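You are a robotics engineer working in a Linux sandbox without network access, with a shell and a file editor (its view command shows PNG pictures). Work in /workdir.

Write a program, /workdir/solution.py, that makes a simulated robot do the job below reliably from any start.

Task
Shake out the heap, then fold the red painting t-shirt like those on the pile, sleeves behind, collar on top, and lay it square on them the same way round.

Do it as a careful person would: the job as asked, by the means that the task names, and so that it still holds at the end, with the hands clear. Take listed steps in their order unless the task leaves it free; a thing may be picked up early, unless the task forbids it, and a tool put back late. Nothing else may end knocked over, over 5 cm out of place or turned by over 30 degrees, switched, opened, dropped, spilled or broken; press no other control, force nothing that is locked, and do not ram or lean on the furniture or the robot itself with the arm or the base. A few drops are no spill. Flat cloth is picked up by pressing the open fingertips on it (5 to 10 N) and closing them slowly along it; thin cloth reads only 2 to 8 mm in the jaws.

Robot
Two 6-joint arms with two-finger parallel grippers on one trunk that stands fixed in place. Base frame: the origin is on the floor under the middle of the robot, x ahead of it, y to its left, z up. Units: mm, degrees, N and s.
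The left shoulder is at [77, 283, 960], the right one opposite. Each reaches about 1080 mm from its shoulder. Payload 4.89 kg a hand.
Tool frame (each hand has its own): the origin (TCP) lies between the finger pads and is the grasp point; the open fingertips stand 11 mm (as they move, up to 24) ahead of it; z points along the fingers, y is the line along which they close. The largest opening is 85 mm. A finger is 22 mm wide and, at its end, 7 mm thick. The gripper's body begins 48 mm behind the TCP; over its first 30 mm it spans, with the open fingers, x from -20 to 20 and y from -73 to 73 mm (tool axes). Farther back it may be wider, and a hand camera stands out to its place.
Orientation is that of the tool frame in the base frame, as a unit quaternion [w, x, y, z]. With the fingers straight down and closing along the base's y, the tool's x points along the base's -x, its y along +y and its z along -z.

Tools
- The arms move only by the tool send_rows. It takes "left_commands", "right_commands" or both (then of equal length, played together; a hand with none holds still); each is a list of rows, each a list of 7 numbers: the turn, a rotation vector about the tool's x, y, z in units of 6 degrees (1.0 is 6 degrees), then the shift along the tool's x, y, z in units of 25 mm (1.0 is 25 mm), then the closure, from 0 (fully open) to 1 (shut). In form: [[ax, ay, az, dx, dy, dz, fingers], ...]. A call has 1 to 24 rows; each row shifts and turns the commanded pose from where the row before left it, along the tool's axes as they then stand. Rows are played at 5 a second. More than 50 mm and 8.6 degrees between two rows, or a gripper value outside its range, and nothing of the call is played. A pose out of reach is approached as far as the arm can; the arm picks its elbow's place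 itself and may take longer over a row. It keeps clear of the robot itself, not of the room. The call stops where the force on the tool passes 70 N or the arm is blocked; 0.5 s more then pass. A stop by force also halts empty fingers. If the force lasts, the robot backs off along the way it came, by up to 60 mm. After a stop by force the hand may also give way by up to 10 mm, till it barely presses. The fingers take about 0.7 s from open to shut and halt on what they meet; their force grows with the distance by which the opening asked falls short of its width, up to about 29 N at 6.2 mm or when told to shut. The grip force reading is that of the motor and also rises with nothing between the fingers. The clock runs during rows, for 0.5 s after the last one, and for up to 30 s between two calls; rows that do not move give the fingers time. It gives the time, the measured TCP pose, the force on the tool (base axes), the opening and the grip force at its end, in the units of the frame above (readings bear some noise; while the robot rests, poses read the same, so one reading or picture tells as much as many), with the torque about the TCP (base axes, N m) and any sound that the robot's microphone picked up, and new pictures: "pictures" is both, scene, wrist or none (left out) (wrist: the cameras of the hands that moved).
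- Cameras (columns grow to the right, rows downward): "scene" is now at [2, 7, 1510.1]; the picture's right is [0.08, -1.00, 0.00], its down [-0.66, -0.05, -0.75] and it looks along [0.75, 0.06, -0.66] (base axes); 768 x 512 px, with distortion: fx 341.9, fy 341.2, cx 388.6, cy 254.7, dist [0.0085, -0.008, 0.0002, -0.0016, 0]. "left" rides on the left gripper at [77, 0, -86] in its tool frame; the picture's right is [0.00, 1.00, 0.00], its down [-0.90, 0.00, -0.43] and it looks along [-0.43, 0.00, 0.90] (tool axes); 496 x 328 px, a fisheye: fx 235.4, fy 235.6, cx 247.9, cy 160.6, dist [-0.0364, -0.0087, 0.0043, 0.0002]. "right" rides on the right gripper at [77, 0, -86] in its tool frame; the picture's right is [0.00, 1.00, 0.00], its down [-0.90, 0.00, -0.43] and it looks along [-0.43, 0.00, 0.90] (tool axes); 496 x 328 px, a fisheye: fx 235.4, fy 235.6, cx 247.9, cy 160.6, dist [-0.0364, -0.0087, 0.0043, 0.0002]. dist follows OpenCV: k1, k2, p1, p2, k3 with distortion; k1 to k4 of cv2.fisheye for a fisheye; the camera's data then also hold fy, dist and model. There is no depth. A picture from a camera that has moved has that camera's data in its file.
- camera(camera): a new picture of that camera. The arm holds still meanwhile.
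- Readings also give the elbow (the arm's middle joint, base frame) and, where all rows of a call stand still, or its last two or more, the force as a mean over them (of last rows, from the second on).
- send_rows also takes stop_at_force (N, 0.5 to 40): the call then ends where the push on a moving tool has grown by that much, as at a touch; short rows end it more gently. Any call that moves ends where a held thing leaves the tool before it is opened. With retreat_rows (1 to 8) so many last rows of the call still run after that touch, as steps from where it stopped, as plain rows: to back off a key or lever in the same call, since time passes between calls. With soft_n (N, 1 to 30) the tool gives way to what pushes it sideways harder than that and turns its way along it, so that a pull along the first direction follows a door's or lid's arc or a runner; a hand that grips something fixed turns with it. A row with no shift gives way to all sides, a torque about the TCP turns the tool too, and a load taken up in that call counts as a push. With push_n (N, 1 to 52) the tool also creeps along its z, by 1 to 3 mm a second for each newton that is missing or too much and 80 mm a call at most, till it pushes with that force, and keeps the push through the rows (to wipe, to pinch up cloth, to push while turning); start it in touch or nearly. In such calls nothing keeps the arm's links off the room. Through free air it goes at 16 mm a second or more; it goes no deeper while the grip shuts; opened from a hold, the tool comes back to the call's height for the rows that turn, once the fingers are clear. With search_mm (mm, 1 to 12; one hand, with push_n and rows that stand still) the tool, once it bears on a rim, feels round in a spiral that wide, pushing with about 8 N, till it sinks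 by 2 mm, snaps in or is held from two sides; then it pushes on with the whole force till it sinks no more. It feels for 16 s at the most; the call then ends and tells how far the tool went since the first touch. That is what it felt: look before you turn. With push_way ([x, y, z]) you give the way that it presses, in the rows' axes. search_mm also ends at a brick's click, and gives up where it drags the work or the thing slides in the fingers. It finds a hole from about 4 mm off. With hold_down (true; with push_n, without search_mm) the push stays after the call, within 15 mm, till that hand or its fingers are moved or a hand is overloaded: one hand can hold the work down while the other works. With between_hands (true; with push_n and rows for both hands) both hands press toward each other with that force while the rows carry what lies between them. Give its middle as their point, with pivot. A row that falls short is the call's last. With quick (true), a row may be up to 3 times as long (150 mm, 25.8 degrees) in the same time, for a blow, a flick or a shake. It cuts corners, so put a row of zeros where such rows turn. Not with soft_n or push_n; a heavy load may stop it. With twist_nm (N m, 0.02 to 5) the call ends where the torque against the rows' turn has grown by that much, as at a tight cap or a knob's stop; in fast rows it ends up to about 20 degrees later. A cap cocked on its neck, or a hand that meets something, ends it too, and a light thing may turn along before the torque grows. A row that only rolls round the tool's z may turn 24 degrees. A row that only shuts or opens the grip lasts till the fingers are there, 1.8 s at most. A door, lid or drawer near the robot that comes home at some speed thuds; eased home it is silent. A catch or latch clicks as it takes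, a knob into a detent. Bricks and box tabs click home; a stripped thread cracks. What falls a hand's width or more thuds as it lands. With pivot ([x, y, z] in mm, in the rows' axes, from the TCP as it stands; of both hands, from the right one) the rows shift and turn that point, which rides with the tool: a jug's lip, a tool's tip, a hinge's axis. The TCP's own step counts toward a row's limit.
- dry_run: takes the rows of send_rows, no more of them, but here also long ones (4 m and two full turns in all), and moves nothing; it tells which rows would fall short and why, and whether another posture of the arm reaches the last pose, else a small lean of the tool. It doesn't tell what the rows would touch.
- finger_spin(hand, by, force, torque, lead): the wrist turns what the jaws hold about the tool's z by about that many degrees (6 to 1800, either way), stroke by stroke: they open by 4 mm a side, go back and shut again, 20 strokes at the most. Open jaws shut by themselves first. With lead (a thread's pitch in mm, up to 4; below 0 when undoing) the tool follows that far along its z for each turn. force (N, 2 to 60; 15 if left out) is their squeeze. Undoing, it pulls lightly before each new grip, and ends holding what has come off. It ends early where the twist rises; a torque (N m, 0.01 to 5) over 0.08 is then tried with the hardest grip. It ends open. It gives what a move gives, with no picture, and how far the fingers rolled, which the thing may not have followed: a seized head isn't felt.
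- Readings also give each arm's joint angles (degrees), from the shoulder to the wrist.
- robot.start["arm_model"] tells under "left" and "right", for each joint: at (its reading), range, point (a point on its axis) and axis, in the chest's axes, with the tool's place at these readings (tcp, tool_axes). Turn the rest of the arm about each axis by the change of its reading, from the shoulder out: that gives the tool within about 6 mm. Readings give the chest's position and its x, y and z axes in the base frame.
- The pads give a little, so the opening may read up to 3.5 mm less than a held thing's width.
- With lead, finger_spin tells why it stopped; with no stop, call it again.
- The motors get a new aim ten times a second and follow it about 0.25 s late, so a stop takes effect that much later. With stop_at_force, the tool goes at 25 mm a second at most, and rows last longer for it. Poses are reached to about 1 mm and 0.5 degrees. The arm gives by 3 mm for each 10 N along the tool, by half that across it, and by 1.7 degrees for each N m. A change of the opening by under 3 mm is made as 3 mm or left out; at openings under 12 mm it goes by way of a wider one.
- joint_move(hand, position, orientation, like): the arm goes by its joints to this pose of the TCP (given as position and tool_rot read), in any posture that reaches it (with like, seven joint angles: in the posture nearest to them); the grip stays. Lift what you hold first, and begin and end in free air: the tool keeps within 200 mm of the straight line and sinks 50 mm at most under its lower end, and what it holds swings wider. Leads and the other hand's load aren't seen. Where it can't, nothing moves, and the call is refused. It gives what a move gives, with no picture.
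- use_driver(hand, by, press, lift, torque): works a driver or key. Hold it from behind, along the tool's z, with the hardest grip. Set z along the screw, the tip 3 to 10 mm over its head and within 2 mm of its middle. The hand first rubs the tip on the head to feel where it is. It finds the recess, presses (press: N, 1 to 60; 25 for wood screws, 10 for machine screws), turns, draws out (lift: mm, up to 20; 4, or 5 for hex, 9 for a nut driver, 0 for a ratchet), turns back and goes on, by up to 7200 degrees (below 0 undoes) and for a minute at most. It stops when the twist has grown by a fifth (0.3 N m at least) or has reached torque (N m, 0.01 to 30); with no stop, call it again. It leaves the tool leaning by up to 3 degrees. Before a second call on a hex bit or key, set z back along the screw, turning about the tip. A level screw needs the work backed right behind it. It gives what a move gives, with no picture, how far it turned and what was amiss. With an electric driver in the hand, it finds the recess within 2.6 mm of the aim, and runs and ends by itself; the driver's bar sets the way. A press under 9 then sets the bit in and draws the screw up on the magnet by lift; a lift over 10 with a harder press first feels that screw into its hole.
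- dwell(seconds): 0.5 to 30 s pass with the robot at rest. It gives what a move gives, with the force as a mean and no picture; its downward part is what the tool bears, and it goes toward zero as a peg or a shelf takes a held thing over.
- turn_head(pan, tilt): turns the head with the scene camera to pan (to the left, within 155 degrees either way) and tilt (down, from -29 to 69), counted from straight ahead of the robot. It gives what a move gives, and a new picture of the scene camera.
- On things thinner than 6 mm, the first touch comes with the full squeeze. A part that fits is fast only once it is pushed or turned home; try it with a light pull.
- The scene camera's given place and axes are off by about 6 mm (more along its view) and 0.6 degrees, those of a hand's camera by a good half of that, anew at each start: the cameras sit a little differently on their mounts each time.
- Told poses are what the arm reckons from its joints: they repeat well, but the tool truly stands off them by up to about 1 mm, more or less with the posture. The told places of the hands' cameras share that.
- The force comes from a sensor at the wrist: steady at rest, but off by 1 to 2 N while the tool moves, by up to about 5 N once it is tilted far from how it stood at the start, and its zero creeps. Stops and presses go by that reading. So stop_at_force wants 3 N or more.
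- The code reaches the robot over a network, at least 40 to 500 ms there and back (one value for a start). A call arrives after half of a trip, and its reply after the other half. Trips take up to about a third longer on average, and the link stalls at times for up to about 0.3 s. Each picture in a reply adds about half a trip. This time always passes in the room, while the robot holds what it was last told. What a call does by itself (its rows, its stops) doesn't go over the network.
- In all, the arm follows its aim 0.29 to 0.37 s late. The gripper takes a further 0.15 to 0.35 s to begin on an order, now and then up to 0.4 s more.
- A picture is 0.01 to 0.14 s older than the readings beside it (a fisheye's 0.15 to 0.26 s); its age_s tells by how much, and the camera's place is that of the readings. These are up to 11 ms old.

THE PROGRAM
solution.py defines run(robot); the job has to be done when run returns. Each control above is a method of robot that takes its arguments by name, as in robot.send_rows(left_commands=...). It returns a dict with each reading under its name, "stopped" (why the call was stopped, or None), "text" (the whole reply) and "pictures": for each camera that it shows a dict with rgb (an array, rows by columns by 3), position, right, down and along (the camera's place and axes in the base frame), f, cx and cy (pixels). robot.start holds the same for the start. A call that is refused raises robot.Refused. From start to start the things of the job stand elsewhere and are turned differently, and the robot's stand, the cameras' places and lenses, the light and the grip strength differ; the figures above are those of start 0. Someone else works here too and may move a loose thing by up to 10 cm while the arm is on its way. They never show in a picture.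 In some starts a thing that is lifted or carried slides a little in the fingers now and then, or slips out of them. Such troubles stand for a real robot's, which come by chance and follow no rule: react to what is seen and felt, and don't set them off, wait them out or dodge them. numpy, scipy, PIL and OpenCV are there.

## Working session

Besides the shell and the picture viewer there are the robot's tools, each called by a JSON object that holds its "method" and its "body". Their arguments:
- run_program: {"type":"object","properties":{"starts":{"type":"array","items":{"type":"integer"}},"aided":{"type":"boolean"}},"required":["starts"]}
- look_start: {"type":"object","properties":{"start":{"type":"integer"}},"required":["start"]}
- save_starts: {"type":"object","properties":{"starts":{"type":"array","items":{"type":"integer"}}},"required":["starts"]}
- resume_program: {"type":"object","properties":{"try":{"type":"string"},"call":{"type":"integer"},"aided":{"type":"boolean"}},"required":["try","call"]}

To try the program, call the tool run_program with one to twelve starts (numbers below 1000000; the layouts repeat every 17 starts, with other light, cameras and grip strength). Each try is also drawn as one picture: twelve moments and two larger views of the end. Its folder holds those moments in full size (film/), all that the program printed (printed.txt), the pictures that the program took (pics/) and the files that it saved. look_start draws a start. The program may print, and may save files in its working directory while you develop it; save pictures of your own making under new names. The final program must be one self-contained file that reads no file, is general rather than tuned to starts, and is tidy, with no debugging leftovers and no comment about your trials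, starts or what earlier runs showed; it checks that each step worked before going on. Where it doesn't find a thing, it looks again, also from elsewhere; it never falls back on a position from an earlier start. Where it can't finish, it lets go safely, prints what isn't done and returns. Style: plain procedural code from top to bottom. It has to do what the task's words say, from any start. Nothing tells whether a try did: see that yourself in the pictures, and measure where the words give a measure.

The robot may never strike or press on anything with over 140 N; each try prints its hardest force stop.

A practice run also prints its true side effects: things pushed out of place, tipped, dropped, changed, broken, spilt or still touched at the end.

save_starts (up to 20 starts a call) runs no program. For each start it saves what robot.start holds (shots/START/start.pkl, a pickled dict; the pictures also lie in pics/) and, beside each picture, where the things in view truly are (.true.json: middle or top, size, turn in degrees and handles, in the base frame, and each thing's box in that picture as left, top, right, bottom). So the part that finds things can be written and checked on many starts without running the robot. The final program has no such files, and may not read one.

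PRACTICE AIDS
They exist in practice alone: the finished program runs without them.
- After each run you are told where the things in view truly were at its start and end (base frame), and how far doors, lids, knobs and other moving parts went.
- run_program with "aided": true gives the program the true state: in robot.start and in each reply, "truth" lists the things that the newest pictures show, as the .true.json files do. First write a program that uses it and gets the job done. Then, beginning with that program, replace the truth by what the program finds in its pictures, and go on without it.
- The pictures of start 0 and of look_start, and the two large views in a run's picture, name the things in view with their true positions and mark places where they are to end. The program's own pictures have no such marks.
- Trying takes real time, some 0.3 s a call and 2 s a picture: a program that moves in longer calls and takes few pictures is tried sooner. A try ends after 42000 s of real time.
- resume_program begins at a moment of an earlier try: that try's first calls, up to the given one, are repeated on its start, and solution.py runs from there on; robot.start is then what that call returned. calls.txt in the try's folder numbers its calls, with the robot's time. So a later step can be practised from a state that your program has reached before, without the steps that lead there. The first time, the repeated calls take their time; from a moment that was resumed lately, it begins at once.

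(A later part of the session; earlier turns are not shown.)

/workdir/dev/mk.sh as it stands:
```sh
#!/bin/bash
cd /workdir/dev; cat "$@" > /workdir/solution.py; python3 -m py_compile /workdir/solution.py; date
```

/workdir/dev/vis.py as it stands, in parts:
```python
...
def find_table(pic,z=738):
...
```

View /tmp/m.png

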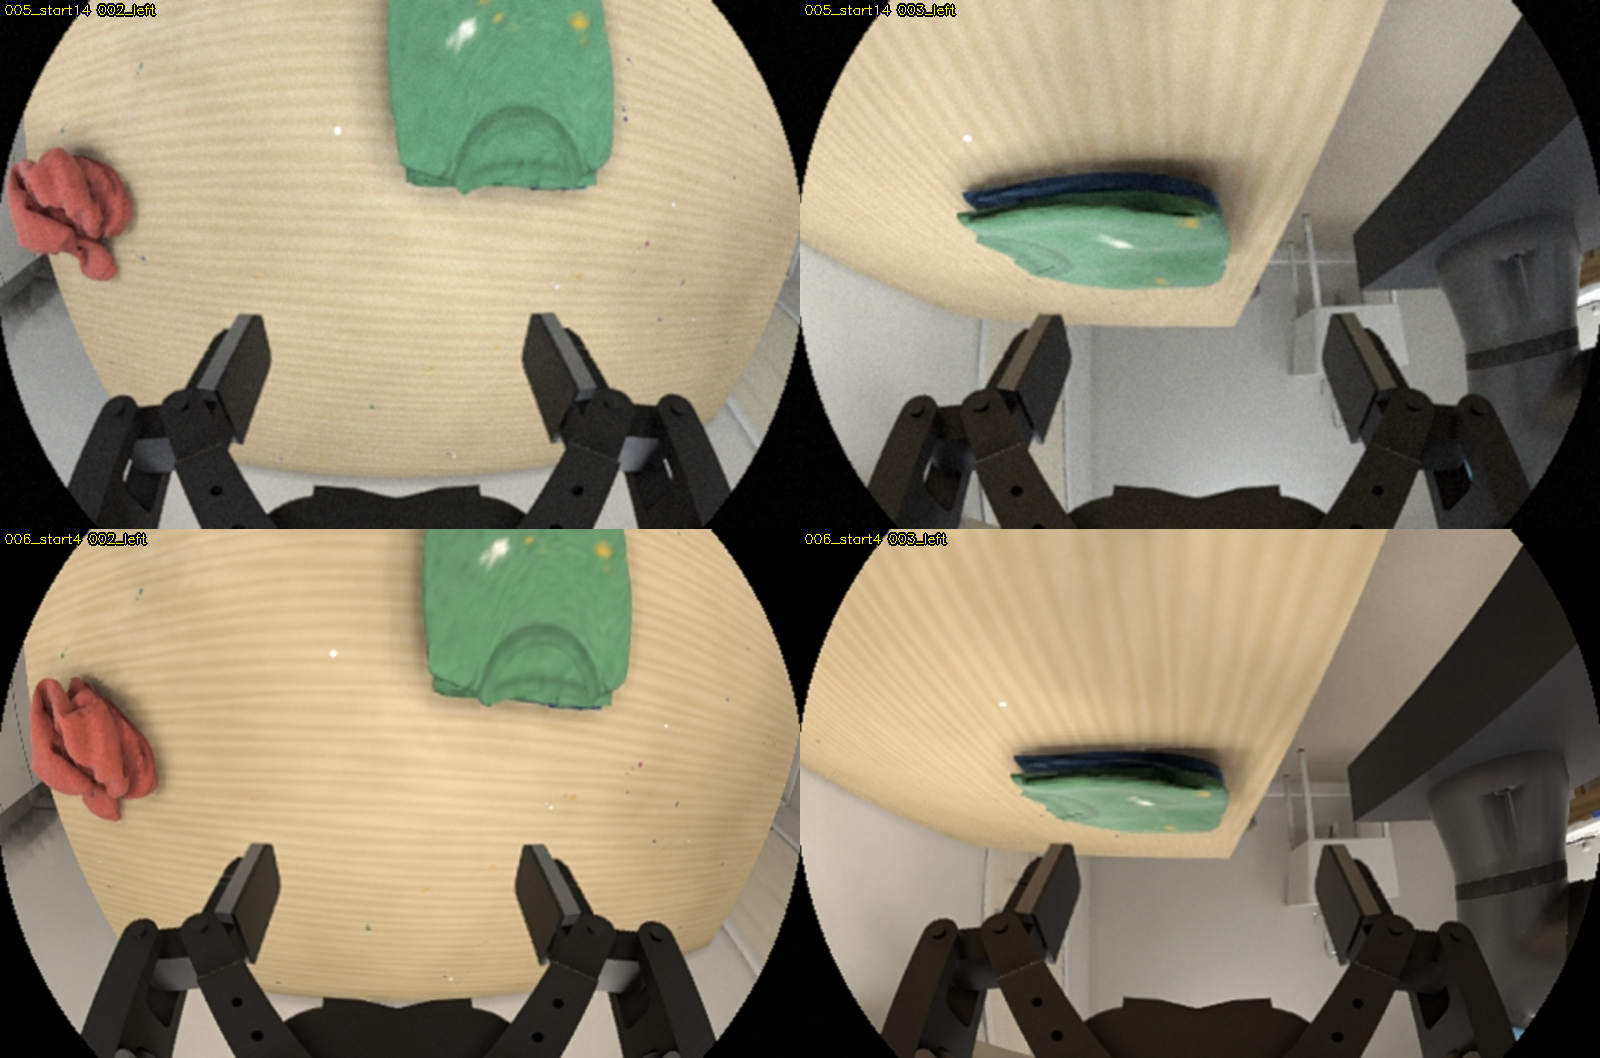

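```bash
cd /workdir/dev && cat > lib1.py <<'EOF'
import time, os, pickle, traceback
import numpy as np, cv2
from scipy.spatial.transform import Rotation as Rot, Slerp
S={}
HANDS=('left','right')
OTHER={'left':'right','right':'left'}
Z=738.
def init(robot):
    S['robot']=robot; S['r']=dict(robot.start); S['t0']=time.time(); S['log']=open('log.txt','w'); S['n']=0
    S['grip']={h:(1.0 if robot.start[h+'_finger_gap']<20 else 1-min(1,robot.start[h+'_finger_gap']/85)) for h in HANDS}
    S['start']=int(os.getcwd().split('start')[-1])
def log(*a):
    print(*a,file=S['log'],flush=True)
def note(r):
    S['r'].update(r); S['n']+=1
    extra=[l for l in r['text'].split('\n') if l and not l.startswith(('left_','right_','chest','head pan','time_s','left joints','right joints'))]
    if extra: log('   text:',' | '.join(extra)[:400])
    return r
def pose(h):
    q=S['r'][h+'_tool_rot']
    return np.array(S['r'][h+'_position'],float), Rot.from_quat([q[1],q[2],q[3],q[0]])
def down(yaw=0,tilt=0,roll=0):
    return Rot.from_euler('z',yaw,degrees=True)*Rot.from_euler('x',roll,degrees=True)*Rot.from_euler('y',180-tilt,degrees=True)
def heading(d): return float(np.degrees(np.arctan2(d[1],d[0])))
def unit(d): d=np.asarray(d,float); return d/(np.linalg.norm(d)+1e-9)
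def way(a): return np.array([np.cos(np.radians(a)),np.sin(np.radians(a)),0])
def wrap(a): return (a+180)%360-180
def yaw_of(R): return heading(R.apply([0,1,0]))-90
UP=np.array([0,0,1.])
def rows_for(h,path):
    p,R=pose(h); out=[]
    for (q,Q,g) in path:
        out.append([*(np.degrees((R.inv()*Q).as_rotvec())/6),*(R.inv().apply(q-p)/25),float(g)]); p,R=q,Q
    return [[float(v) for v in r] for r in out]
def play(paths,**kw):
    n=len(next(iter(paths.values())))
    pics=kw.pop('pictures','none')
    for i in range(0,n,24):
        a={h+'_commands':rows_for(h,p[i:i+24]) for h,p in paths.items()}
        if any(np.linalg.norm(r[3:6])>1.99 or np.linalg.norm(r[:3])>1.42 for rr in a.values() for r in rr): kw['quick']=True
        r=note(S['robot'].send_rows(**a,pictures=pics if i+24>=n else 'none',**kw))
        for h,p in paths.items():
            S['grip'][h]=p[i:i+24][-1][2]
            e=np.linalg.norm(pose(h)[0]-p[i:i+24][-1][0])
            if e>8: log('   SHORT',h,round(e))
        if r['stopped']:
            log('   stopped',r['stopped']); break
    return r
def line(p,R,q,Q,g0,g1,n):
    sl=Slerp([0,1],Rot.concatenate([R,Q]))
    return [(p+(q-p)*t,sl(t),g1) for t in np.arange(1,n+1)/n]
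def go(*legs,**kw):
    """each leg: dict(left=(p,R,g),right=...,step=,turn=,n=)"""
    hs=[h for h in HANDS if any(h in l for l in legs)]
    cur={h:(*pose(h),S['grip'][h]) for h in hs}; paths={h:[] for h in hs}
    for l in legs:
        n=l.get('n',1); T={}; step=l.get('step',45); turn=l.get('turn',max(8,min(24,step/5)))
        for h in hs:
            p,R,g=cur[h]; t=l.get(h,(None,))
            q=np.array(t[0],float) if t[0] is not None else p
            Q=t[1] if len(t)>1 and t[1] is not None else R
            g1=t[2] if len(t)>2 else g
            T[h]=(p,R,q,Q,g,g1); cur[h]=(q,Q,g1)
            if joints(h,q,Q) is None: log('   UNREACHABLE',h,q.round())
            n=max(n,int(np.ceil(np.linalg.norm(q-p)/step)),int(np.ceil(np.degrees((R.inv()*Q).magnitude())/turn)))
        for h in hs: paths[h]+=line(*T[h],n)
    return play(paths,**kw)
def say(tag):
    r=S['r']
    log(f"[{tag}] #{S['n']} real {time.time()-S['t0']:.0f} sim {r['time_s']}",*[f"{h[0]}:{np.round(r[h+'_position']).astype(int).tolist()} gap {r[h+'_finger_gap']} gf {r[h+'_grasp_force']} F {r[h+'_force']}" for h in HANDS])
def truth(name='red'):
    t=S['r'].get('truth') or []
    if isinstance(t,dict): t=t.get('things',[])
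    for o in t:
        if o['name'].startswith(name): return o
def keep(tag,r):
    o=truth()
    if o: log('   T',tag,np.array(o['own_corners']).astype(int).tolist(),'neck',o['neck'],'open',o['lies_open'],'top',o['top_z'])
    pickle.dump(dict(r),open(f"k{S['n']:03d}_{tag}.pkl",'wb'))
    return r['pictures']
def shot(c,tag):
    return keep(tag,note(S['robot'].camera(camera=c)))[c]
def tip(gap):
    return 11+13/13.9*(np.sqrt(57.15**2-(gap/2-4.9)**2)-43.0)
def base(h): return np.array([60,420*SIDE[h],960.])
def radial(h,p): return float(np.hypot(*(np.asarray(p)[:2]-base(h)[:2])))
def near_yaw(h,p,yaw,period=180):
    """the equivalent yaw nearest to the middle of the wrist's range and the present yaw"""
    mid=heading(np.asarray(p)[:2]-base(h)[:2])+SIDE[h]*10
    now=mid+wrap(yaw_of(pose(h)[1])-mid)
    c=[yaw+period*k for k in range(-4,5) if abs(yaw+period*k-mid)<=(135 if period==180 else 180)]
    return min(c,key=lambda a:abs(a-now)+0.3*abs(a-mid))
def shut(hs,**kw):
    r=note(S['robot'].send_rows(**{h+'_commands':[[0,0,0,0,0,0,1.0]] for h in hs},**kw))
    for h in hs: S['grip'][h]=1.0
    return r
def pinch(spec,z=None,push=7,extra={}):
    """spec: hand -> (xy, yaw, gap)"""
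    z=Z+6 if z is None else z
    l1=dict(step=100,**extra); l2=dict(step=45); l3=dict(step=20)
    for h,(p,yaw,gap) in spec.items():
        R=down(yaw); g=1-gap/85; q=np.array([p[0],p[1],z+tip(gap)])
        l1[h]=(q+UP*75,R,g); l2[h]=(q+UP*20,); l3[h]=(q,)
    go(l1,dict(n=1),l2,l3); say('down')
    r=shut(list(spec),push_n=push,pictures='wrist'); keep('pinch',r); say('pinch')
SIDE={'left':1,'right':-1}
def joints(h,p,R):
    s=SIDE[h]; M=R.as_matrix(); xt,zt=M[:,0],M[:,2]
    P=np.asarray(p,float)-242*zt-[60,420*s,960]
    rho=np.hypot(P[0],P[1])
    if rho<140: return None
    psi=np.arctan2(P[1],P[0])+s*np.arcsin(134/rho)
    e=np.array([np.cos(psi),np.sin(psi),0]); n=np.array([-e[1],e[0],0])
    a5=np.cross(zt,n); a5/=np.linalg.norm(a5)+1e-9
    Q=P-100*a5; r,z=Q@e,Q[2]; d=np.hypot(r,z)
    c=(d*d-425**2-392**2)/(2*425*392)
    if abs(c)>1: return None
    j3=np.arccos(c); j2=np.arctan2(r,z)-np.arctan2(392*np.sin(j3),425+392*c)
    ph=np.arctan2(a5@e,a5[2])
    if ph<-np.pi/2: ph+=2*np.pi
    j4=j2+j3+np.pi/2-ph
    j5=np.arccos(np.clip(-s*zt@n,-1,1))
    j6=s*np.arctan2(np.cross(a5,-xt)@-zt,a5@-xt)
    return np.degrees([-s*psi,j2,j3,j4,j5,j6])
EOF
cat > e3.py <<'EOF'
STARTS=[5,14,12,4,16,1,22,31,29,21,33,18]
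def T(u,v,z): return np.array([*S['O'],0])+way(S['th'])*u+way(S['th']+90)*v+UP*z
def corners(tag):
    if truth() is None or not S['r']['pictures']: shot('scene',tag)
    o=truth(); return np.array(o['own_corners']),np.array(o['neck'])
def look(tag,c):
    """left hand camera straight over c, the right hand out of the way"""
    r=go(dict(left=(pose('left')[0]*[1,1,0]+UP*max(pose('left')[0][2],850),),right=(pose('right')[0]*[1,1,0]+UP*max(pose('right')[0][2],850),),step=100),
         dict(left=([c[0]+30,c[1]+10,1060],down(0,-15),0.0),right=([400,-330,1000],down(0)),step=120),dict(n=1),pictures='both')
    keep(tag,r); say(tag)
    return corners(tag)
def arc(hs,to,height,n=8,z1=None,yaw=None):
    legs=[]
    for t in np.arange(1,n+1)/n:
        l=dict(step=100)
        for h in hs:
            p,R=pose(h); q=np.array([to[h][0],to[h][1],z1]); s=(1-np.cos(np.pi*t))/2*0.5+t*0.5
            l[h]=(p+(q-p)*s+UP*height*np.sin(np.pi*t)**0.8,)
        legs.append(l)
    return legs
def letgo(hs):
    return [dict(n=1,**{h:(None,None,0.55) for h in hs})]
def rise(hs,dz=70):
    go(dict(step=35,**{h:(pose(h)[0]+UP*dz,) for h in hs}))
def best(p): return min(HANDS,key=lambda h:radial(h,p)-(120 if h=='left' else 0))
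def run(robot):
    init(robot)
    try: body(robot)
    except Exception: log(traceback.format_exc()); print(traceback.format_exc()[-300:])
def body(robot):
    V=STARTS.index(S['start'])
    (th,O,_),_=find_table(robot.start['pictures']['scene']); S['th'],S['O']=th,O
    o=truth(); c=np.array(o['centre']); s=np.array(o['own_corners'][2])
    d=unit((s-c)*[1,1,0]); yaw=heading(d); p=s-d*12
    A,B='left','right'
    r=go(dict(left=([p[0]-30,p[1],980],down(yaw),0.3),right=([450,-420,1050],),step=100),dict(n=1),pictures='both'); keep('heap',r)
    note(robot.turn_head(pan=10,tilt=42))
    pinch({A:(p,yaw,60)})
    H=np.array([500,T(0,260,0)[1],1310])
    go(dict(left=(H*[1,1,0]+UP*1000,),step=70),dict(left=(H,),step=90),dict(n=3)); say('lift')
    shot('scene','hang'); K,nk=corners('hang')
    ap=heading(H[:2]-base(B)[:2])+15
    dy=wrap(ap+180-heading(nk*0.5+K[3]*0.5-H)); mid=heading(H-base(A))+10
    ya=np.clip(mid+wrap(yaw+dy-mid),mid-165,mid+165); log('turn',dy,ya)
    Rb=down(ap,65); pre=H*[1,1,0]+UP*900-way(ap)*260
    r=go(dict(left=(None,down((yaw+ya)/2)),right=(pre*0.5+pose(B)[0]*0.5,down(ap/2,30)),step=100,turn=18),dict(left=(None,down(ya)),right=(pre,Rb),step=100,turn=18),dict(n=5),pictures='both'); keep('pre',r); say('pre')
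    K,nk=corners('pre')
    diag=V>=10
    k=K[0] if diag else K[3]
    g=k+UP*18+way(ap)*(0 if diag else 12)
    if diag: Rb=down(ap,70)
    r=go(dict(right=(g-Rb.apply([0,0,90]),Rb,0.0 if diag else 0.2),step=70),dict(right=(g,),step=35),pictures='both'); keep('in',r); say('in')
    r=shut([B],pictures='wrist'); keep('shut',r); say('shut')
    vc=245; half=(232 if diag else 205)
    ya2=np.clip(ya+(th+90-ap),mid-165,mid+165)
    pa,pb=T(280,vc+half,1200),T(280,vc-half,1200)
    go(dict(left=(pa*0.6+H*0.4+UP*20,down((ya+ya2)/2)),right=(pb-UP*160+way(th+90)*60,down((ap+th+90)/2,35)),step=60,turn=12),dict(left=(pa,down(ya2)),right=(pb,down(th+90)),step=60,turn=12),dict(n=2)); say('spread')
    shot('scene','spread'); K,nk=corners('spread')
    f=way(th)
    def both(u,z,**k): return dict(left=(T(u,vc+half,z),),right=(T(u,vc-half,z),),**k)
    kind=V%3
    u1=150
    if kind==0:
        go(both(560,1140,step=60),dict(n=2),both(540,1060,step=40),both(u1+40,790,step=40),both(u1,775,step=20))
    elif kind==1:
        go(both(180,1180,step=60),dict(n=2),both(480,1130,step=110),both(u1+90,830,step=100),both(u1,775,step=35))
    else:
        go(both(160,1150,step=60),both(440,1200,step=148),both(300,900,step=148),both(u1,775,step=70))
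    say('laid'); shot('scene','laid'); K,nk=corners('laid')
    if diag:
        go(*letgo([B])); rise([B]); r=go(dict(right=(T(250,150,1050),down(th,0),0.0),step=100),dict(n=1),pictures='both'); keep('diag',r)
        K,nk=corners('diag'); d=unit((K[3]-nk)*[1,1,0]); p=K[3]-d*15+unit((K[0]-K[3])*[1,1,0])*15
        pinch({B:(p,near_yaw(B,p,heading(d)),50)})
        half=205
        go(dict(right=(pose(B)[0]+UP*120,),left=(pose(A)[0]+UP*120,),step=60),both(280,1200,step=70),dict(n=3)); shot('scene','spread2')
        go(both(180,1180,step=60),dict(n=2),both(480,1130,step=110),both(u1+90,830,step=100),both(u1,775,step=35))
        say('laid'); shot('scene','laid'); K,nk=corners('laid')
    def frame(K):
        top=(K[2]+K[3])/2; hem=(K[0]+K[1])/2
        a=unit((hem-top)*[1,1,0]); return top,hem,a,np.cross(UP,a)
    mode=['held','held','held','two','two','one','one','one','held','one','flat','flat'][V]
    if mode=='held':
        for h in (A,B):
            to=T(u1+(10 if V<2 else -10),vc+SIDE[h]*(0 if V!=8 else -15),0)
            go(*arc([h],{h:to},70,z1=785),*letgo([h])); say('sleeve')
            go(dict(step=35,**{h:(pose(h)[0]+UP*70,)}),dict(step=120,**{h:(T(200,vc+SIDE[h]*300,980),)}))
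        K,nk=look('sleeves',T(300,vc,0)); hem=(K[0]+K[1])/2; a=way(th); b=way(th+90)
    else:
        go(*letgo(HANDS)); rise(HANDS)
        K,nk=look('flat',T(300,vc,0)); top,hem,a,b=frame(K)
    if mode=='flat': return
    K0=K.copy()
    for ih,isl in ((1,2),(0,3)):
        sg=np.sign((K0[ih]-hem)@b); out=b*sg
        ph=K[ih]-out*18-a*22; w=(ph-hem)@out
        deep=[15,15,45,15,45,15,30,15,30,45][V]
        th_=ph-out*(w-deep-18)
        yawh=heading(b) if V%2==0 else heading(a)
        if mode=='two':
            ps=K[isl]-out*25+a*40; ws=(ps-top)@out; ts=ps-out*2*(ws-100)
            pinch({'left':(ph,near_yaw('left',ph,yawh),45),'right':(ps,near_yaw('right',ps,heading(b)),45)})
            go(*arc(HANDS,{'left':th_,'right':ts},55,z1=783),*letgo(HANDS)); rise(HANDS)
        else:
            if mode=='one':
                ps=K[isl]-out*[0,0,0,0,0,30,45,70,0,30][V]+a*[0,0,0,0,0,50,60,100,0,30][V]; ws=(ps-top)@out; ts=ps-out*2*(ws-100); h=best(ps)
                pinch({h:(ps,near_yaw(h,ps,heading(b)),45)},extra={OTHER[h]:(T(200,vc-SIDE[h]*380,1000),)})
                go(*arc([h],{h:ts},60,z1=785),*letgo([h])); rise([h]); shot(h,'sl'); K,nk=corners('sl')
                ph=K[ih]-out*18-a*22
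            h=best(ph)
            pinch({h:(ph,near_yaw(h,ph,yawh),45)},extra={OTHER[h]:(T(200,vc-SIDE[h]*380,1000),)})
            go(*arc([h],{h:th_},45,z1=780),*letgo([h])); rise([h])
        K,nk=look('side',T(300,vc,0))
    log('end')
EOF
./mk.sh lib1.py vis.py e3.py
cat > fake.py <<'EOF'
import pickle,json,sys,os,numpy as np
from scipy.spatial.transform import Rotation as Rot
class Refused(Exception): pass
class Fake:
    Refused=Refused
    def __init__(s,n,truth=None):
        s.start=pickle.load(open(f'/workdir/shots/{n%17}/start.pkl','rb'))
        s.start['truth']=json.load(open(f'/workdir/shots/{n%17}/pics/000_scene.true.json'))['things']
        s.r=dict(s.start); s.r['text']=''; s.hook=truth
    def rep(s,dt):
        s.r['time_s']=round(s.r['time_s']+dt+0.8,1)
        if s.hook: s.hook(s)
        return dict(s.r)
    def send_rows(s,left_commands=None,right_commands=None,quick=False,**k):
        n=0
        for h,rows in (('left',left_commands),('right',right_commands)):
            if not rows: continue
            assert 1<=len(rows)<=24 and n in (0,len(rows)); n=len(rows)
            p=np.array(s.r[h+'_position']); q=s.r[h+'_tool_rot']; R=Rot.from_quat([*q[1:],q[0]])
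            for r in rows:
                m=3 if quick else 1
                if np.linalg.norm(r[3:6])*25>50*m or np.linalg.norm(r[:3])*6>8.6*m or not 0<=r[6]<=1: raise Refused(str(r))
                p=p+R.apply(np.array(r[3:6])*25); R=R*Rot.from_rotvec(np.radians(np.array(r[:3])*6))
                j=s.joints(h,p,R)
                if j is None or j[2]<5 or j[2]>160 or abs(j[5])>174 or j[1]>110 or not 12<j[4]<168: print('   BAD',h,p.round(),j if j is None else j.round(),'t',s.r['time_s'])
            q=R.as_quat(); s.r[h+'_position']=p.tolist(); s.r[h+'_tool_rot']=[q[3],*q[:3]]; s.r[h+'_finger_gap']=max(5,85*(1-rows[-1][6]))
        return s.rep(0.2*n)
    def camera(s,camera): return s.rep(-0.5)
    def turn_head(s,**k): return s.rep(0.5)
    def dwell(s,seconds): return s.rep(seconds)
EOF
cat > t_e3.py <<'EOF'
import os,fake,numpy as np
G={}; exec(open('/workdir/solution.py').read(),G)
for n in G['STARTS']:
    os.makedirs(f'/tmp/f/x_start{n}',exist_ok=True); os.chdir(f'/tmp/f/x_start{n}')
    def hook(s):
        S=G['S']; T=G['T']; o=s.r['truth'][0]
        p=np.array(s.r['left_position'])
        if p[2]>1290: o['own_corners']=[p+[10,0,-500],p+[0,30,-330],p,p+[-60,-30,-450]]; o['neck']=p+[-70,-30,-200]
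        elif s.r['time_s']>25: o['own_corners']=[T(500,95,741),T(500,395,741),T(150,465,741),T(150,25,741)]; o['neck']=T(100,245,741)
    r=fake.Fake(n,hook); r.joints=G['joints']; G['run'](r); print(n,r.r['time_s'],[l for l in open('log.txt') if 'UNR' in l])
EOF
python3 t_e3.py
```

```text
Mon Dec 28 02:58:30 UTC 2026
   BAD right [ 391. -216.  925.] [-25. -22. 165. 158.  38. -68.] t 9.4
   BAD right [ 379. -175.  900.] [-24.  10. 169. 187.  25. -80.] t 9.4
   BAD right [ 379. -175.  900.] [-24.  10. 169. 187.  25. -80.] t 9.4
   BAD right [ 379. -175.  900.] [-24.  10. 169. 187.  25. -80.] t 9.4
   BAD right [ 379. -175.  900.] [-24.  10. 169. 187.  25. -80.] t 9.4
   BAD right [ 379. -175.  900.] [-24.  10. 169. 187.  25. -80.] t 9.4
   BAD right [ 379. -175.  900.] [-24.  10. 169. 187.  25. -80.] t 9.4
   BAD right [ 388. -129.  905.] [-10.  27. 163. 224.  31. -52.] t 12.4
5 55.0 []
   BAD right [ 403. -169.  925.] [-11.  -4. 161. 183.  42. -53.] t 9.4
   BAD right [ 393. -118.  900.] [ -8.  27. 161. 219.  30. -55.] t 9.4
   BAD right [ 393. -118.  900.] [ -8.  27. 161. 219.  30. -55.] t 9.4
   BAD right [ 393. -118.  900.] [ -8.  27. 161. 219.  30. -55.] t 9.4
   BAD right [ 393. -118.  900.] [ -8.  27. 161. 219.  30. -55.] t 9.4
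   BAD right [ 393. -118.  900.] [ -8.  27. 161. 219.  30. -55.] t 9.4
   BAD right [ 393. -118.  900.] [ -8.  27. 161. 219.  30. -55.] t 9.4
14 51.2 []
12 51.4 []
   BAD right [ 808.  -57. 1140.] None t 18.7
   BAD right [ 808.  -57. 1140.] None t 18.7
   BAD right [ 808.  -57. 1140.] None t 18.7
4 49.4 ['   UNREACHABLE right [ 808.  -57. 1140.]\n', '   UNREACHABLE right [ 808.  -57. 1140.]\n']
16 46.8 []
   BAD right [ 727.    2. 1200.] None t 18.9
1 60.2 ['   UNREACHABLE right [ 727.    2. 1200.]\n']
   BAD right [ 391. -216.  925.] [-25. -22. 165. 158.  38. -68.] t 9.4
   BAD right [ 379. -175.  900.] [-24.  10. 169. 187.  25. -80.] t 9.4
   BAD right [ 379. -175.  900.] [-24.  10. 169. 187.  25. -80.] t 9.4
   BAD right [ 379. -175.  900.] [-24.  10. 169. 187.  25. -80.] t 9.4
   BAD right [ 379. -175.  900.] [-24.  10. 169. 187.  25. -80.] t 9.4
   BAD right [ 379. -175.  900.] [-24.  10. 169. 187.  25. -80.] t 9.4
   BAD right [ 379. -175.  900.] [-24.  10. 169. 187.  25. -80.] t 9.4
   BAD right [ 388. -129.  905.] [-10.  27. 163. 224.  31. -52.] t 12.4
22 63.8 []
   BAD right [ 403. -169.  925.] [-11.  -4. 161. 183.  42. -53.] t 9.4
   BAD right [ 393. -118.  900.] [ -8.  27. 161. 219.  30. -55.] t 9.4
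   BAD right [ 393. -118.  900.] [ -8.  27. 161. 219.  30. -55.] t 9.4
   BAD right [ 393. -118.  900.] [ -8.  27. 161. 219.  30. -55.] t 9.4
   BAD right [ 393. -118.  900.] [ -8.  27. 161. 219.  30. -55.] t 9.4
   BAD right [ 393. -118.  900.] [ -8.  27. 161. 219.  30. -55.] t 9.4
   BAD right [ 393. -118.  900.] [ -8.  27. 161. 219.  30. -55.] t 9.4
31 60.6 []
29 51.4 []
   BAD right [ 808.  -57. 1140.] None t 18.7
   BAD right [ 808.  -57. 1140.] None t 18.7
   BAD right [ 808.  -57. 1140.] None t 18.7
21 63.6 ['   UNREACHABLE right [ 808.  -57. 1140.]\n', '   UNREACHABLE right [ 808.  -57. 1140.]\n']
33 42.0 []
   BAD right [ 727.  -25. 1200.] None t 18.9
   BAD right [7.67e+02 1.00e+00 1.13e+03] None t 32.9
18 41.2 ['   UNREACHABLE right [ 727.  -25. 1200.]\n', '   UNREACHABLE right [7.67e+02 1.00e+00 1.13e+03]\n']
```

```bash
cd /workdir/dev && python3 - <<'EOF'
s=open('lib1.py').read()
s=s.replace("cur={h:(*pose(h),S['grip'][h]) for h in hs}","cur={h:(pose(h)[0],S['R'][h],S['grip'][h]) for h in hs}")
s=s.replace("            if joints(h,q,Q) is None: log('   UNREACHABLE',h,q.round())\n","")
s=s.replace("""    return play(paths,**kw)
def say""","""    for h in hs:
        S['R'][h]=cur[h][1]
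        need=np.array([lean_needed(h,p,R) for p,R,g in paths[h]])
        k=np.arange(len(need)); need=np.max(need[None]-6*abs(k[:,None]-k[None]),1); need=np.maximum(need,S['lean'][h]-6*(k+1))
        paths[h]=[(p,leaned(h,p,R,a),g) for (p,R,g),a in zip(paths[h],need)]; S['lean'][h]=need[-1]
    return play(paths,**kw)
def leaned(h,p,R,a):
    return Rot.from_rotvec(np.cross(unit((p-base(h))*[1,1,0]),UP)*np.radians(a))*R
def lean_needed(h,p,R):
    for a in range(0,70,2):
        j=joints(h,p,leaned(h,p,R,a))
        if j is not None and j[2]>22: return a
    log('   UNREACHABLE',h,p.round()); return 60
def say""")
s=s.replace("    S['start']=int(","    S['R']={h:pose(h)[1] for h in HANDS}; S['lean']={h:0 for h in HANDS}\n    S['start']=int(")
s=s.replace("now=mid+wrap(yaw_of(pose(h)[1])-mid)","now=mid+wrap(yaw_of(S['R'][h])-mid)")
open('lib1.py','w').write(s)
s=open('e3.py').read()
s=s.replace("ap=heading(H[:2]-base(B)[:2])+15","ap=80").replace("Rb=down(ap,65); pre=H*[1,1,0]+UP*900-way(ap)*260","Rb=down(ap,60); pre=H*[1,1,0]+UP*930-way(ap)*240").replace("if diag: Rb=down(ap,70)","if diag: Rb=down(ap,60)").replace("H=np.array([500,","H=np.array([540,")
open('e3.py','w').write(s)
EOF
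./mk.sh lib1.py vis.py e3.py; python3 t_e3.py
```

```text
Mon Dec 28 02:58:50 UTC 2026
5 54.8 []
14 51.0 []
12 51.2 []
4 49.2 []
16 46.6 []
1 59.8 []
22 63.6 []
31 60.4 []
29 51.2 []
21 63.4 []
33 41.8 []
18 41.0 []
```

{"method": "run_program", "body": {"starts": [5,14,12,4,16,1,22,31,29,21,33,18], "aided": true}}

```text
start 5: the program ran to its end; ended at 60 s after 28 calls; force stops 0; side effects: none; picture: runs/007_start5/film.png
truly, at the start (base frame, mm): red painting t-shirt middle [626.0, -24.0, 775.0], its own corners (two of the hem, then the upper outer ends) [[574.0, -63.0, 741.0], [612.0, -4.0, 741.0], [731.0, -8.0, 741.0], [660.0, -55.0, 741.0]], the middle of its top edge [647.0, -41.0, 816.0], 17% lying open
truly, at the end (base frame, mm): red painting t-shirt middle [581.0, -66.0, 754.0], its own corners (two of the hem, then the upper outer ends) [[694.0, -63.0, 759.0], [649.0, -22.0, 742.0], [623.0, -200.0, 687.0], [441.0, 62.0, 766.0]], the middle of its top edge [581.0, 8.0, 742.0], 27% lying open

start 14: the program ran to its end; ended at 70 s after 28 calls; force stops 1, the hardest at 70 N; side effects: none; picture: runs/007_start14/film.png
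truly, at the start (base frame, mm): red painting t-shirt middle [534.0, -17.0, 775.0], its own corners (two of the hem, then the upper outer ends) [[478.0, -50.0, 741.0], [521.0, 4.0, 741.0], [640.0, -12.0, 741.0], [563.0, -52.0, 741.0]], the middle of its top edge [552.0, -37.0, 816.0], 17% lying open; folded painting t-shirt middle [421.0, 513.0, 771.0], turned -85.0 degrees; folded painting t-shirt middle [433.0, 521.0, 750.0], turned -87.0 degrees
truly, at the end (base frame, mm): red painting t-shirt middle [584.0, -9.0, 756.0], its own corners (two of the hem, then the upper outer ends) [[644.0, -100.0, 770.0], [636.0, 48.0, 744.0], [536.0, -92.0, 750.0], [442.0, 85.0, 761.0]], the middle of its top edge [592.0, 25.0, 742.0], 25% lying open; thumb nut middle [795.0, 285.0, 1413.0], turned 90.0 degrees

start 12: the program ran to its end; ended at 62 s after 28 calls; force stops 0; side effects: none; picture: runs/007_start12/film.png
truly, at the start (base frame, mm): red painting t-shirt middle [551.0, 63.0, 775.0], its own corners (two of the hem, then the upper outer ends) [[486.0, 65.0, 741.0], [552.0, 88.0, 741.0], [644.0, 10.0, 741.0], [558.0, 18.0, 741.0]], the middle of its top edge [557.0, 37.0, 816.0], 17% lying open
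truly, at the end (base frame, mm): red painting t-shirt middle [471.0, 145.0, 761.0], its own corners (two of the hem, then the upper outer ends) [[319.0, 109.0, 743.0], [619.0, 25.0, 742.0], [400.0, 177.0, 749.0], [370.0, 199.0, 768.0]], the middle of its top edge [437.0, 189.0, 742.0], 28% lying open

start 4: the program ran to its end; ended at 52 s after 26 calls; force stops 3, the hardest at 85 N; side effects: none; picture: runs/007_start4/film.png
truly, at the start (base frame, mm): red painting t-shirt middle [557.0, 77.0, 775.0], its own corners (two of the hem, then the upper outer ends) [[492.0, 71.0, 741.0], [555.0, 101.0, 741.0], [655.0, 34.0, 741.0], [568.0, 32.0, 741.0]], the middle of its top edge [566.0, 51.0, 816.0], 17% lying open; folded painting t-shirt middle [414.0, 597.0, 771.0], turned -88.0 degrees; folded painting t-shirt middle [423.0, 603.0, 750.0], turned -90.0 degrees
truly, at the end (base frame, mm): red painting t-shirt middle [668.0, 236.0, 760.0], its own corners (two of the hem, then the upper outer ends) [[699.0, 65.0, 742.0], [658.0, 371.0, 741.0], [665.0, 427.0, 748.0], [694.0, -3.0, 757.0]], the middle of its top edge [604.0, 233.0, 742.0], 27% lying open

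start 16: the program ran to its end; ended at 49 s after 22 calls; force stops 0; side effects: none; picture: runs/007_start16/film.png
truly, at the start (base frame, mm): red painting t-shirt middle [534.0, 96.0, 775.0], its own corners (two of the hem, then the upper outer ends) [[469.0, 87.0, 741.0], [530.0, 120.0, 741.0], [634.0, 61.0, 741.0], [548.0, 53.0, 741.0]], the middle of its top edge [544.0, 71.0, 816.0], 17% lying open
truly, at the end (base frame, mm): red painting t-shirt middle [647.0, 210.0, 756.0], its own corners (two of the hem, then the upper outer ends) [[615.0, 24.0, 742.0], [625.0, 335.0, 741.0], [706.0, 416.0, 745.0], [696.0, -19.0, 741.0]], the middle of its top edge [728.0, 247.0, 742.0], 34% lying open
^^^^^^^^^^^^^^^^^^^^^^^^^^^^^^^^^^^^^^^^^^^^^^^
           ~~~~~~~~~~~~^^
Refused: row 1 steps farther than a row can; nothing moved

start 1: the program ran to its end; ended at 81 s after 36 calls; force stops 0; side effects: none; picture: runs/007_start1/film.png
truly, at the start (base frame, mm): red painting t-shirt middle [604.0, 101.0, 775.0], its own corners (two of the hem, then the upper outer ends) [[541.0, 87.0, 741.0], [599.0, 124.0, 741.0], [707.0, 72.0, 741.0], [622.0, 58.0, 741.0]], the middle of its top edge [616.0, 76.0, 816.0], 17% lying open
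truly, at the end (base frame, mm): red painting t-shirt middle [566.0, 233.0, 753.0], its own corners (two of the hem, then the upper outer ends) [[776.0, 197.0, 755.0], [779.0, 297.0, 759.0], [562.0, 327.0, 753.0], [470.0, 145.0, 782.0]], the middle of its top edge [532.0, 240.0, 746.0], 36% lying open

start 22: the program ran to its end; ended at 93 s after 36 calls; force stops 1, the hardest at 70 N; side effects: none; picture: runs/007_start22/film.png
truly, at the start (base frame, mm): red painting t-shirt middle [626.0, -24.0, 775.0], its own corners (two of the hem, then the upper outer ends) [[574.0, -63.0, 741.0], [612.0, -4.0, 741.0], [731.0, -8.0, 741.0], [660.0, -55.0, 741.0]], the middle of its top edge [647.0, -41.0, 816.0], 17% lying open
truly, at the end (base frame, mm): red painting t-shirt middle [713.0, 48.0, 758.0], its own corners (two of the hem, then the upper outer ends) [[629.0, -77.0, 741.0], [714.0, 147.0, 741.0], [753.0, 194.0, 748.0], [731.0, -148.0, 753.0]], the middle of its top edge [772.0, 118.0, 742.0], 28% lying open

start 31: the program ran to its end; ended at 76 s after 36 calls; force stops 0; side effects: none; picture: runs/007_start31/film.png
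truly, at the start (base frame, mm): red painting t-shirt middle [534.0, -17.0, 775.0], its own corners (two of the hem, then the upper outer ends) [[478.0, -50.0, 741.0], [521.0, 4.0, 741.0], [640.0, -12.0, 741.0], [563.0, -52.0, 741.0]], the middle of its top edge [552.0, -37.0, 816.0], 17% lying open
truly, at the end (base frame, mm): red painting t-shirt middle [673.0, 119.0, 758.0], its own corners (two of the hem, then the upper outer ends) [[706.0, -42.0, 742.0], [694.0, 255.0, 741.0], [769.0, 308.0, 750.0], [652.0, -96.0, 754.0]], the middle of its top edge [742.0, 87.0, 746.0], 28% lying open

start 29: the program ran to its end; ended at 67 s after 28 calls; force stops 0; side effects: none; picture: runs/007_start29/film.png
truly, at the start (base frame, mm): red painting t-shirt middle [551.0, 63.0, 775.0], its own corners (two of the hem, then the upper outer ends) [[486.0, 65.0, 741.0], [552.0, 88.0, 741.0], [644.0, 10.0, 741.0], [558.0, 18.0, 741.0]], the middle of its top edge [557.0, 37.0, 816.0], 17% lying open
truly, at the end (base frame, mm): red painting t-shirt middle [489.0, 174.0, 757.0], its own corners (two of the hem, then the upper outer ends) [[605.0, 88.0, 759.0], [662.0, 214.0, 752.0], [418.0, 173.0, 769.0], [379.0, 219.0, 785.0]], the middle of its top edge [489.0, 177.0, 746.0], 29% lying open; thumb nut middle [795.0, 335.0, 1413.0], turned 90.0 degrees

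start 21: the program ran to its end; ended at 74 s after 36 calls; force stops 1, the hardest at 70 N; side effects: none; picture: runs/007_start21/film.png
truly, at the start (base frame, mm): red painting t-shirt middle [557.0, 77.0, 775.0], its own corners (two of the hem, then the upper outer ends) [[492.0, 71.0, 741.0], [555.0, 101.0, 741.0], [655.0, 34.0, 741.0], [568.0, 32.0, 741.0]], the middle of its top edge [566.0, 51.0, 816.0], 17% lying open
truly, at the end (base frame, mm): red painting t-shirt middle [672.0, 112.0, 753.0], its own corners (two of the hem, then the upper outer ends) [[732.0, -98.0, 726.0], [617.0, 74.0, 742.0], [510.0, 325.0, 753.0], [812.0, -11.0, 759.0]], the middle of its top edge [614.0, 124.0, 763.0], 35% lying open

start 33: the program ran to its end; ended at 54 s after 25 calls; force stops 0; side effects: none; picture: runs/007_start33/film.png
truly, at the start (base frame, mm): red painting t-shirt middle [534.0, 96.0, 775.0], its own corners (two of the hem, then the upper outer ends) [[469.0, 87.0, 741.0], [530.0, 120.0, 741.0], [634.0, 61.0, 741.0], [548.0, 53.0, 741.0]], the middle of its top edge [544.0, 71.0, 816.0], 17% lying open
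truly, at the end (base frame, mm): red painting t-shirt middle [618.0, 174.0, 752.0], its own corners (two of the hem, then the upper outer ends) [[634.0, -77.0, 708.0], [742.0, 110.0, 748.0], [687.0, 375.0, 751.0], [580.0, 20.0, 741.0]], the middle of its top edge [588.0, 263.0, 742.0], 37% lying open; thumb nut middle [745.0, 385.0, 1413.0], turned 90.0 degrees

start 18: the program ran to its end; ended at 55 s after 25 calls; force stops 0; side effects: none; picture: runs/007_start18/film.png
truly, at the start (base frame, mm): red painting t-shirt middle [604.0, 101.0, 775.0], its own corners (two of the hem, then the upper outer ends) [[541.0, 87.0, 741.0], [599.0, 124.0, 741.0], [707.0, 72.0, 741.0], [622.0, 58.0, 741.0]], the middle of its top edge [616.0, 76.0, 816.0], 17% lying open
truly, at the end (base frame, mm): red painting t-shirt middle [736.0, 227.0, 760.0], its own corners (two of the hem, then the upper outer ends) [[707.0, 54.0, 742.0], [757.0, 388.0, 742.0], [725.0, 438.0, 748.0], [757.0, -7.0, 750.0]], the middle of its top edge [782.0, 247.0, 753.0], 24% lying open
```

```bash
cd /workdir/runs; cut -c1-230 007_start14/log.txt; for s in 5 12 4 16 1 22 31 29 21 33 18; do echo == $s; grep -E "text|SHORT|stopped|UNR" 007_start$s/log.txt | cut -c1-200 | head -8; tail -2 007_start$s/log.txt | grep -o "real.*sim [0-9.]*"; done
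```

```text
   T heap [[478, -50, 741], [521, 4, 741], [640, -12, 741], [563, -52, 741]] neck [552.0, -37.0, 816.0] open 0.17 top 843.0
[down] #3 real 49 sim 5.7 l:[628, -12, 764] gap 59.6 gf 0.4 F [0.2, 0.5, 1.5] r:[450, -420, 1050] gap 85.1 gf 0.0 F [0.1, 0.1, 0.2]
   T pinch [[478, -50, 741], [521, 4, 741], [643, -10, 754], [563, -52, 741]] neck [554.0, -39.0, 814.0] open 0.16 top 842.0
[pinch] #4 real 460 sim 11.5 l:[629, -12, 768] gap 6.4 gf 13.3 F [-0.8, 1.6, 6.6] r:[450, -420, 1050] gap 85.1 gf 0.1 F [-0.1, 0.0, 0.1]
[lift] #5 real 627 sim 14.9 l:[541, 117, 1307] gap 6.4 gf 12.3 F [0.3, -0.1, -1.0] r:[450, -420, 1050] gap 85.1 gf 0.0 F [-0.3, -0.1, -0.2]
   text: taken
   T hang [[546, 95, 789], [519, 93, 965], [555, 119, 1292], [473, 89, 850]] neck [544.0, 72.0, 1113.0] open 0.09 top 1309.0
turn 29.461336308024784 32.16196564542006
   T pre [[562, 116, 784], [541, 88, 960], [554, 126, 1292], [517, 47, 847]] neck [570.0, 96.0, 1110.0] open 0.09 top 1308.0
[pre] #7 real 734 sim 18.2 l:[542, 117, 1307] gap 6.4 gf 13.2 F [0.4, 0.1, -0.6] r:[498, -117, 929] gap 85.1 gf 0.0 F [-4.2, 0.1, 2.7]
   T in [[563, 130, 784], [544, 103, 960], [554, 126, 1293], [532, 81, 843]] neck [576.0, 99.0, 1110.0] open 0.08 top 1308.0
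[in] #8 real 796 sim 20.4 l:[542, 117, 1307] gap 6.4 gf 12.4 F [0.3, 0.1, -0.9] r:[519, 59, 866] gap 68.3 gf 0.1 F [-4.1, 0.2, 2.8]
   T shut [[562, 124, 784], [546, 102, 961], [554, 126, 1293], [530, 81, 845]] neck [579.0, 99.0, 1110.0] open 0.08 top 1308.0
[shut] #9 real 909 sim 23.7 l:[542, 117, 1307] gap 6.4 gf 12.5 F [0.0, 0.1, -0.8] r:[519, 59, 866] gap 3.7 gf 26.7 F [-4.0, 0.3, 2.6]
[spread] #10 real 1029 sim 26.5 l:[531, 310, 1200] gap 6.4 gf 13.2 F [0.4, -0.1, -0.4] r:[533, -100, 1200] gap 3.7 gf 26.6 F [-0.4, 0.4, -0.6]
   text: taken
   T spread [[520, -54, 840], [514, 284, 851], [541, 320, 1186], [540, -107, 1169]] neck [583.0, 122.0, 1101.0] open 0.21 top 1211.0
   text: the left wrist leant on something, up to 759 N | stops so far: 1, the hardest at 70 N | stopped in row 9 (right hand): the force on the tool passed its limit at 70 N (the readings are from after the stop); the commanded p
   SHORT left 459
   SHORT right 458
   stopped stopped in row 9 (right hand): the force on the tool passed its limit at 70 N (the readings are from after the stop); the commanded pose is now the measured one
[laid] #12 real 1140 sim 29.2 l:[682, 311, 1138] gap 6.4 gf 12.9 F [-0.5, -0.5, -0.9] r:[681, -98, 1140] gap 3.7 gf 27.0 F [0.3, 0.9, -0.7]
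   text: taken
   T laid [[718, -44, 782], [682, 291, 788], [692, 321, 1124], [687, -106, 1108]] neck [735.0, 123.0, 1030.0] open 0.22 top 1148.0
   text: the left wrist leant on something, up to 32 N | hardest press of base, trunk or arm so far: 39 N | stops so far: 1, the hardest at 70 N
[sleeve] #14 real 1390 sim 33.5 l:[416, 107, 784] gap 38.4 gf 0.0 F [0.3, -0.2, -0.4] r:[681, -98, 1140] gap 3.7 gf 27.0 F [0.4, 0.1, -0.7]
   text: the right wrist leant on something, up to 30 N | hardest press of base, trunk or arm so far: 39 N | stops so far: 1, the hardest at 70 N
   text: the right wrist leant on something, up to 29 N | hardest press of base, trunk or arm so far: 39 N | stops so far: 1, the hardest at 70 N
[sleeve] #16 real 1589 sim 38.4 l:[451, 406, 979] gap 38.4 gf 0.0 F [-0.1, -0.5, -0.1] r:[415, 103, 784] gap 38.4 gf 0.1 F [0.2, -0.3, 0.0]
   text: hardest press of base, trunk or arm so far: 39 N | stops so far: 1, the hardest at 70 N
   text: hardest press of base, trunk or arm so far: 39 N | stops so far: 1, the hardest at 70 N
   T sleeves [[651, -113, 756], [645, 58, 748], [534, -68, 750], [416, 94, 758]] neck [587.0, 46.0, 742.0] open 0.26 top 792.0
[sleeves] #18 real 1642 sim 43.3 l:[583, 116, 1061] gap 85.1 gf 0.0 F [0.5, -1.9, -0.5] r:[400, -330, 1000] gap 38.4 gf 0.0 F [0.0, 0.4, -0.3]
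   text: hardest press of base, trunk or arm so far: 39 N | stops so far: 1, the hardest at 70 N
[down] #19 real 1678 sim 45.8 l:[623, 39, 772] gap 47.1 gf 2.8 F [-0.5, -1.5, 12.7] r:[455, -275, 1000] gap 38.4 gf 0.1 F [0.0, 0.2, -0.2]
   text: hardest press of base, trunk or arm so far: 39 N | stops so far: 1, the hardest at 70 N
   T pinch [[643, -94, 777], [643, 61, 742], [534, -68, 750], [426, 90, 759]] neck [585.0, 44.0, 741.0] open 0.26 top 791.0
[pinch] #20 real 1885 sim 50.3 l:[623, 40, 770] gap 3.9 gf 27.2 F [0.5, 0.7, 7.7] r:[455, -275, 1000] gap 38.4 gf 0.0 F [0.1, 0.0, -0.4]
   text: hardest press of base, trunk or arm so far: 39 N | stops so far: 1, the hardest at 70 N
   text: hardest press of base, trunk or arm so far: 39 N | stops so far: 1, the hardest at 70 N
   text: hardest press of base, trunk or arm so far: 39 N | stops so far: 1, the hardest at 70 N
   T side [[650, -123, 749], [641, 47, 745], [532, -77, 750], [442, 91, 761]] neck [590.0, 29.0, 742.0] open 0.26 top 792.0
[side] #23 real 2308 sim 57.8 l:[583, 116, 1060] gap 84.9 gf 0.1 F [0.7, -2.1, 0.0] r:[400, -330, 1000] gap 38.4 gf 0.0 F [0.4, 0.5, -0.1]
   text: hardest press of base, trunk or arm so far: 39 N | stops so far: 1, the hardest at 70 N
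[down] #24 real 2361 sim 60.5 l:[451, 485, 1002] gap 84.9 gf 0.1 F [1.3, -1.8, 0.0] r:[628, -103, 770] gap 47.1 gf 2.7 F [-2.0, 2.0, 11.0]
   text: hardest press of base, trunk or arm so far: 39 N | stops so far: 1, the hardest at 70 N
   T pinch [[641, -127, 746], [643, 36, 746], [533, -85, 750], [446, 82, 760]] neck [594.0, 20.0, 742.0] open 0.25 top 798.0
[pinch] #25 real 2575 sim 63.0 l:[451, 485, 1002] gap 84.9 gf 0.0 F [1.2, -1.9, -0.1] r:[629, -104, 773] gap 3.7 gf 27.3 F [1.2, 0.5, 8.9]
   text: hardest press of base, trunk or arm so far: 39 N | stops so far: 1, the hardest at 70 N
   text: hardest press of base, trunk or arm so far: 39 N | stops so far: 1, the hardest at 70 N
   text: hardest press of base, trunk or arm so far: 39 N | stops so far: 1, the hardest at 70 N
   T side [[644, -100, 770], [636, 48, 744], [536, -92, 750], [442, 85, 761]] neck [592.0, 25.0, 742.0] open 0.25 top 796.0
[side] #28 real 2751 sim 69.5 l:[582, 114, 1059] gap 84.9 gf 0.0 F [0.6, -1.8, 0.1] r:[399, -328, 1001] gap 38.4 gf 0.0 F [0.0, 0.6, -0.1]
end
== 5
   text: taken
   text: taken
   text: the right wrist leant on something, up to 126 N | hardest press of base, trunk or arm so far: 48 N | stops so far: 1 | stopped in row 5 (right hand): the arm was blocked; the commanded pose i
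   SHORT left 474
   SHORT right 466
   stopped stopped in row 5 (right hand): the arm was blocked; the commanded pose is now the measured one
   text: taken
   text: the left wrist leant on something, up to 37 N | hardest press of base, trunk or arm so far: 48 N | stops so far: 1
real 2451 sim 60.3
== 12
   text: taken
   text: taken
   text: taken
real 2071 sim 61.9
== 4
   text: taken
   text: taken
   text: the left wrist leant on something, up to 122 N | hardest press of base, trunk or arm so far: 72 N | stops so far: 1, the hardest at 70 N | stopped in row 5 (left hand): the force on the tool 
   SHORT left 473
   SHORT right 473
   stopped stopped in row 5 (left hand): the force on the tool passed its limit at 70 N (the readings are from after the stop); the commanded pose is now the measured one
   text: taken
   text: the left wrist leant on something, up to 9 N | hardest press of base, trunk or arm so far: 72 N | stops so far: 1, the hardest at 70 N
real 1071 sim 52.0
== 16
   text: taken
   text: taken
   text: the right wrist leant on something, up to 762 N | stops so far: 1 | stopped in row 9 (right hand): the arm was blocked; the commanded pose is now the measured one
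   SHORT left 454
   SHORT right 455
   stopped stopped in row 9 (right hand): the arm was blocked; the commanded pose is now the measured one
   text: taken
   text: the right wrist leant on something, up to 27 N | stops so far: 1
== 1
   text: taken
   text: taken
   text: taken
   text: taken
   text: taken
real 2659 sim 80.1
== 22
   text: taken
   text: taken
   text: the left wrist leant on something, up to 137 N | stops so far: 1, the hardest at 70 N | stopped in row 5 (right hand): the force on the tool passed its limit at 70 N (the readings are from af
   SHORT left 479
   SHORT right 476
   stopped stopped in row 5 (right hand): the force on the tool passed its limit at 70 N (the readings are from after the stop); the commanded pose is now the measured one
   text: taken
   text: the right wrist leant on something, up to 20 N | stops so far: 1, the hardest at 70 N
real 3015 sim 92.5
== 31
   text: taken
   text: taken
   text: the right wrist leant on something, up to 811 N | stops so far: 1 | stopped in row 9 (right hand): the arm was blocked; the commanded pose is now the measured one
   SHORT left 469
   SHORT right 467
   stopped stopped in row 9 (right hand): the arm was blocked; the commanded pose is now the measured one
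   text: taken
   text: the left wrist leant on something, up to 21 N | stops so far: 1
real 2533 sim 75.4
== 29
   text: taken
   text: taken
   text: taken
real 2678 sim 66.4
== 21
   text: taken
   text: taken
   text: the left wrist leant on something, up to 414 N | hardest press of base, trunk or arm so far: 48 N | stops so far: 1 | stopped in row 5 (left hand): the arm was blocked; the commanded pose is 
   SHORT left 477
   SHORT right 476
   stopped stopped in row 5 (left hand): the arm was blocked; the commanded pose is now the measured one
   text: taken
   text: the left wrist leant on something, up to 35 N | hardest press of base, trunk or arm so far: 48 N | stops so far: 1
real 2648 sim 74.0
== 33
   text: taken
   text: taken
   text: the left wrist leant on something, up to 170 N | hardest press of base, trunk or arm so far: 81 N | stops so far: 1 | stopped in row 9 (right hand): the arm was blocked; the commanded pose is
   SHORT left 430
   SHORT right 453
   stopped stopped in row 9 (right hand): the arm was blocked; the commanded pose is now the measured one
   text: taken
   text: hardest press of base, trunk or arm so far: 81 N | stops so far: 1
real 2463 sim 53.7
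== 18
   text: taken
   text: taken
   text: taken
   text: taken
   text: the left wrist leant on something, up to 233 N | hardest press of base, trunk or arm so far: 86 N | stops so far: 1 | stopped in row 10 (left hand): the arm was blocked; the commanded pose is
   SHORT left 434
   SHORT right 442
   stopped stopped in row 10 (left hand): the arm was blocked; the commanded pose is now the measured one
real 2120 sim 54.5
```

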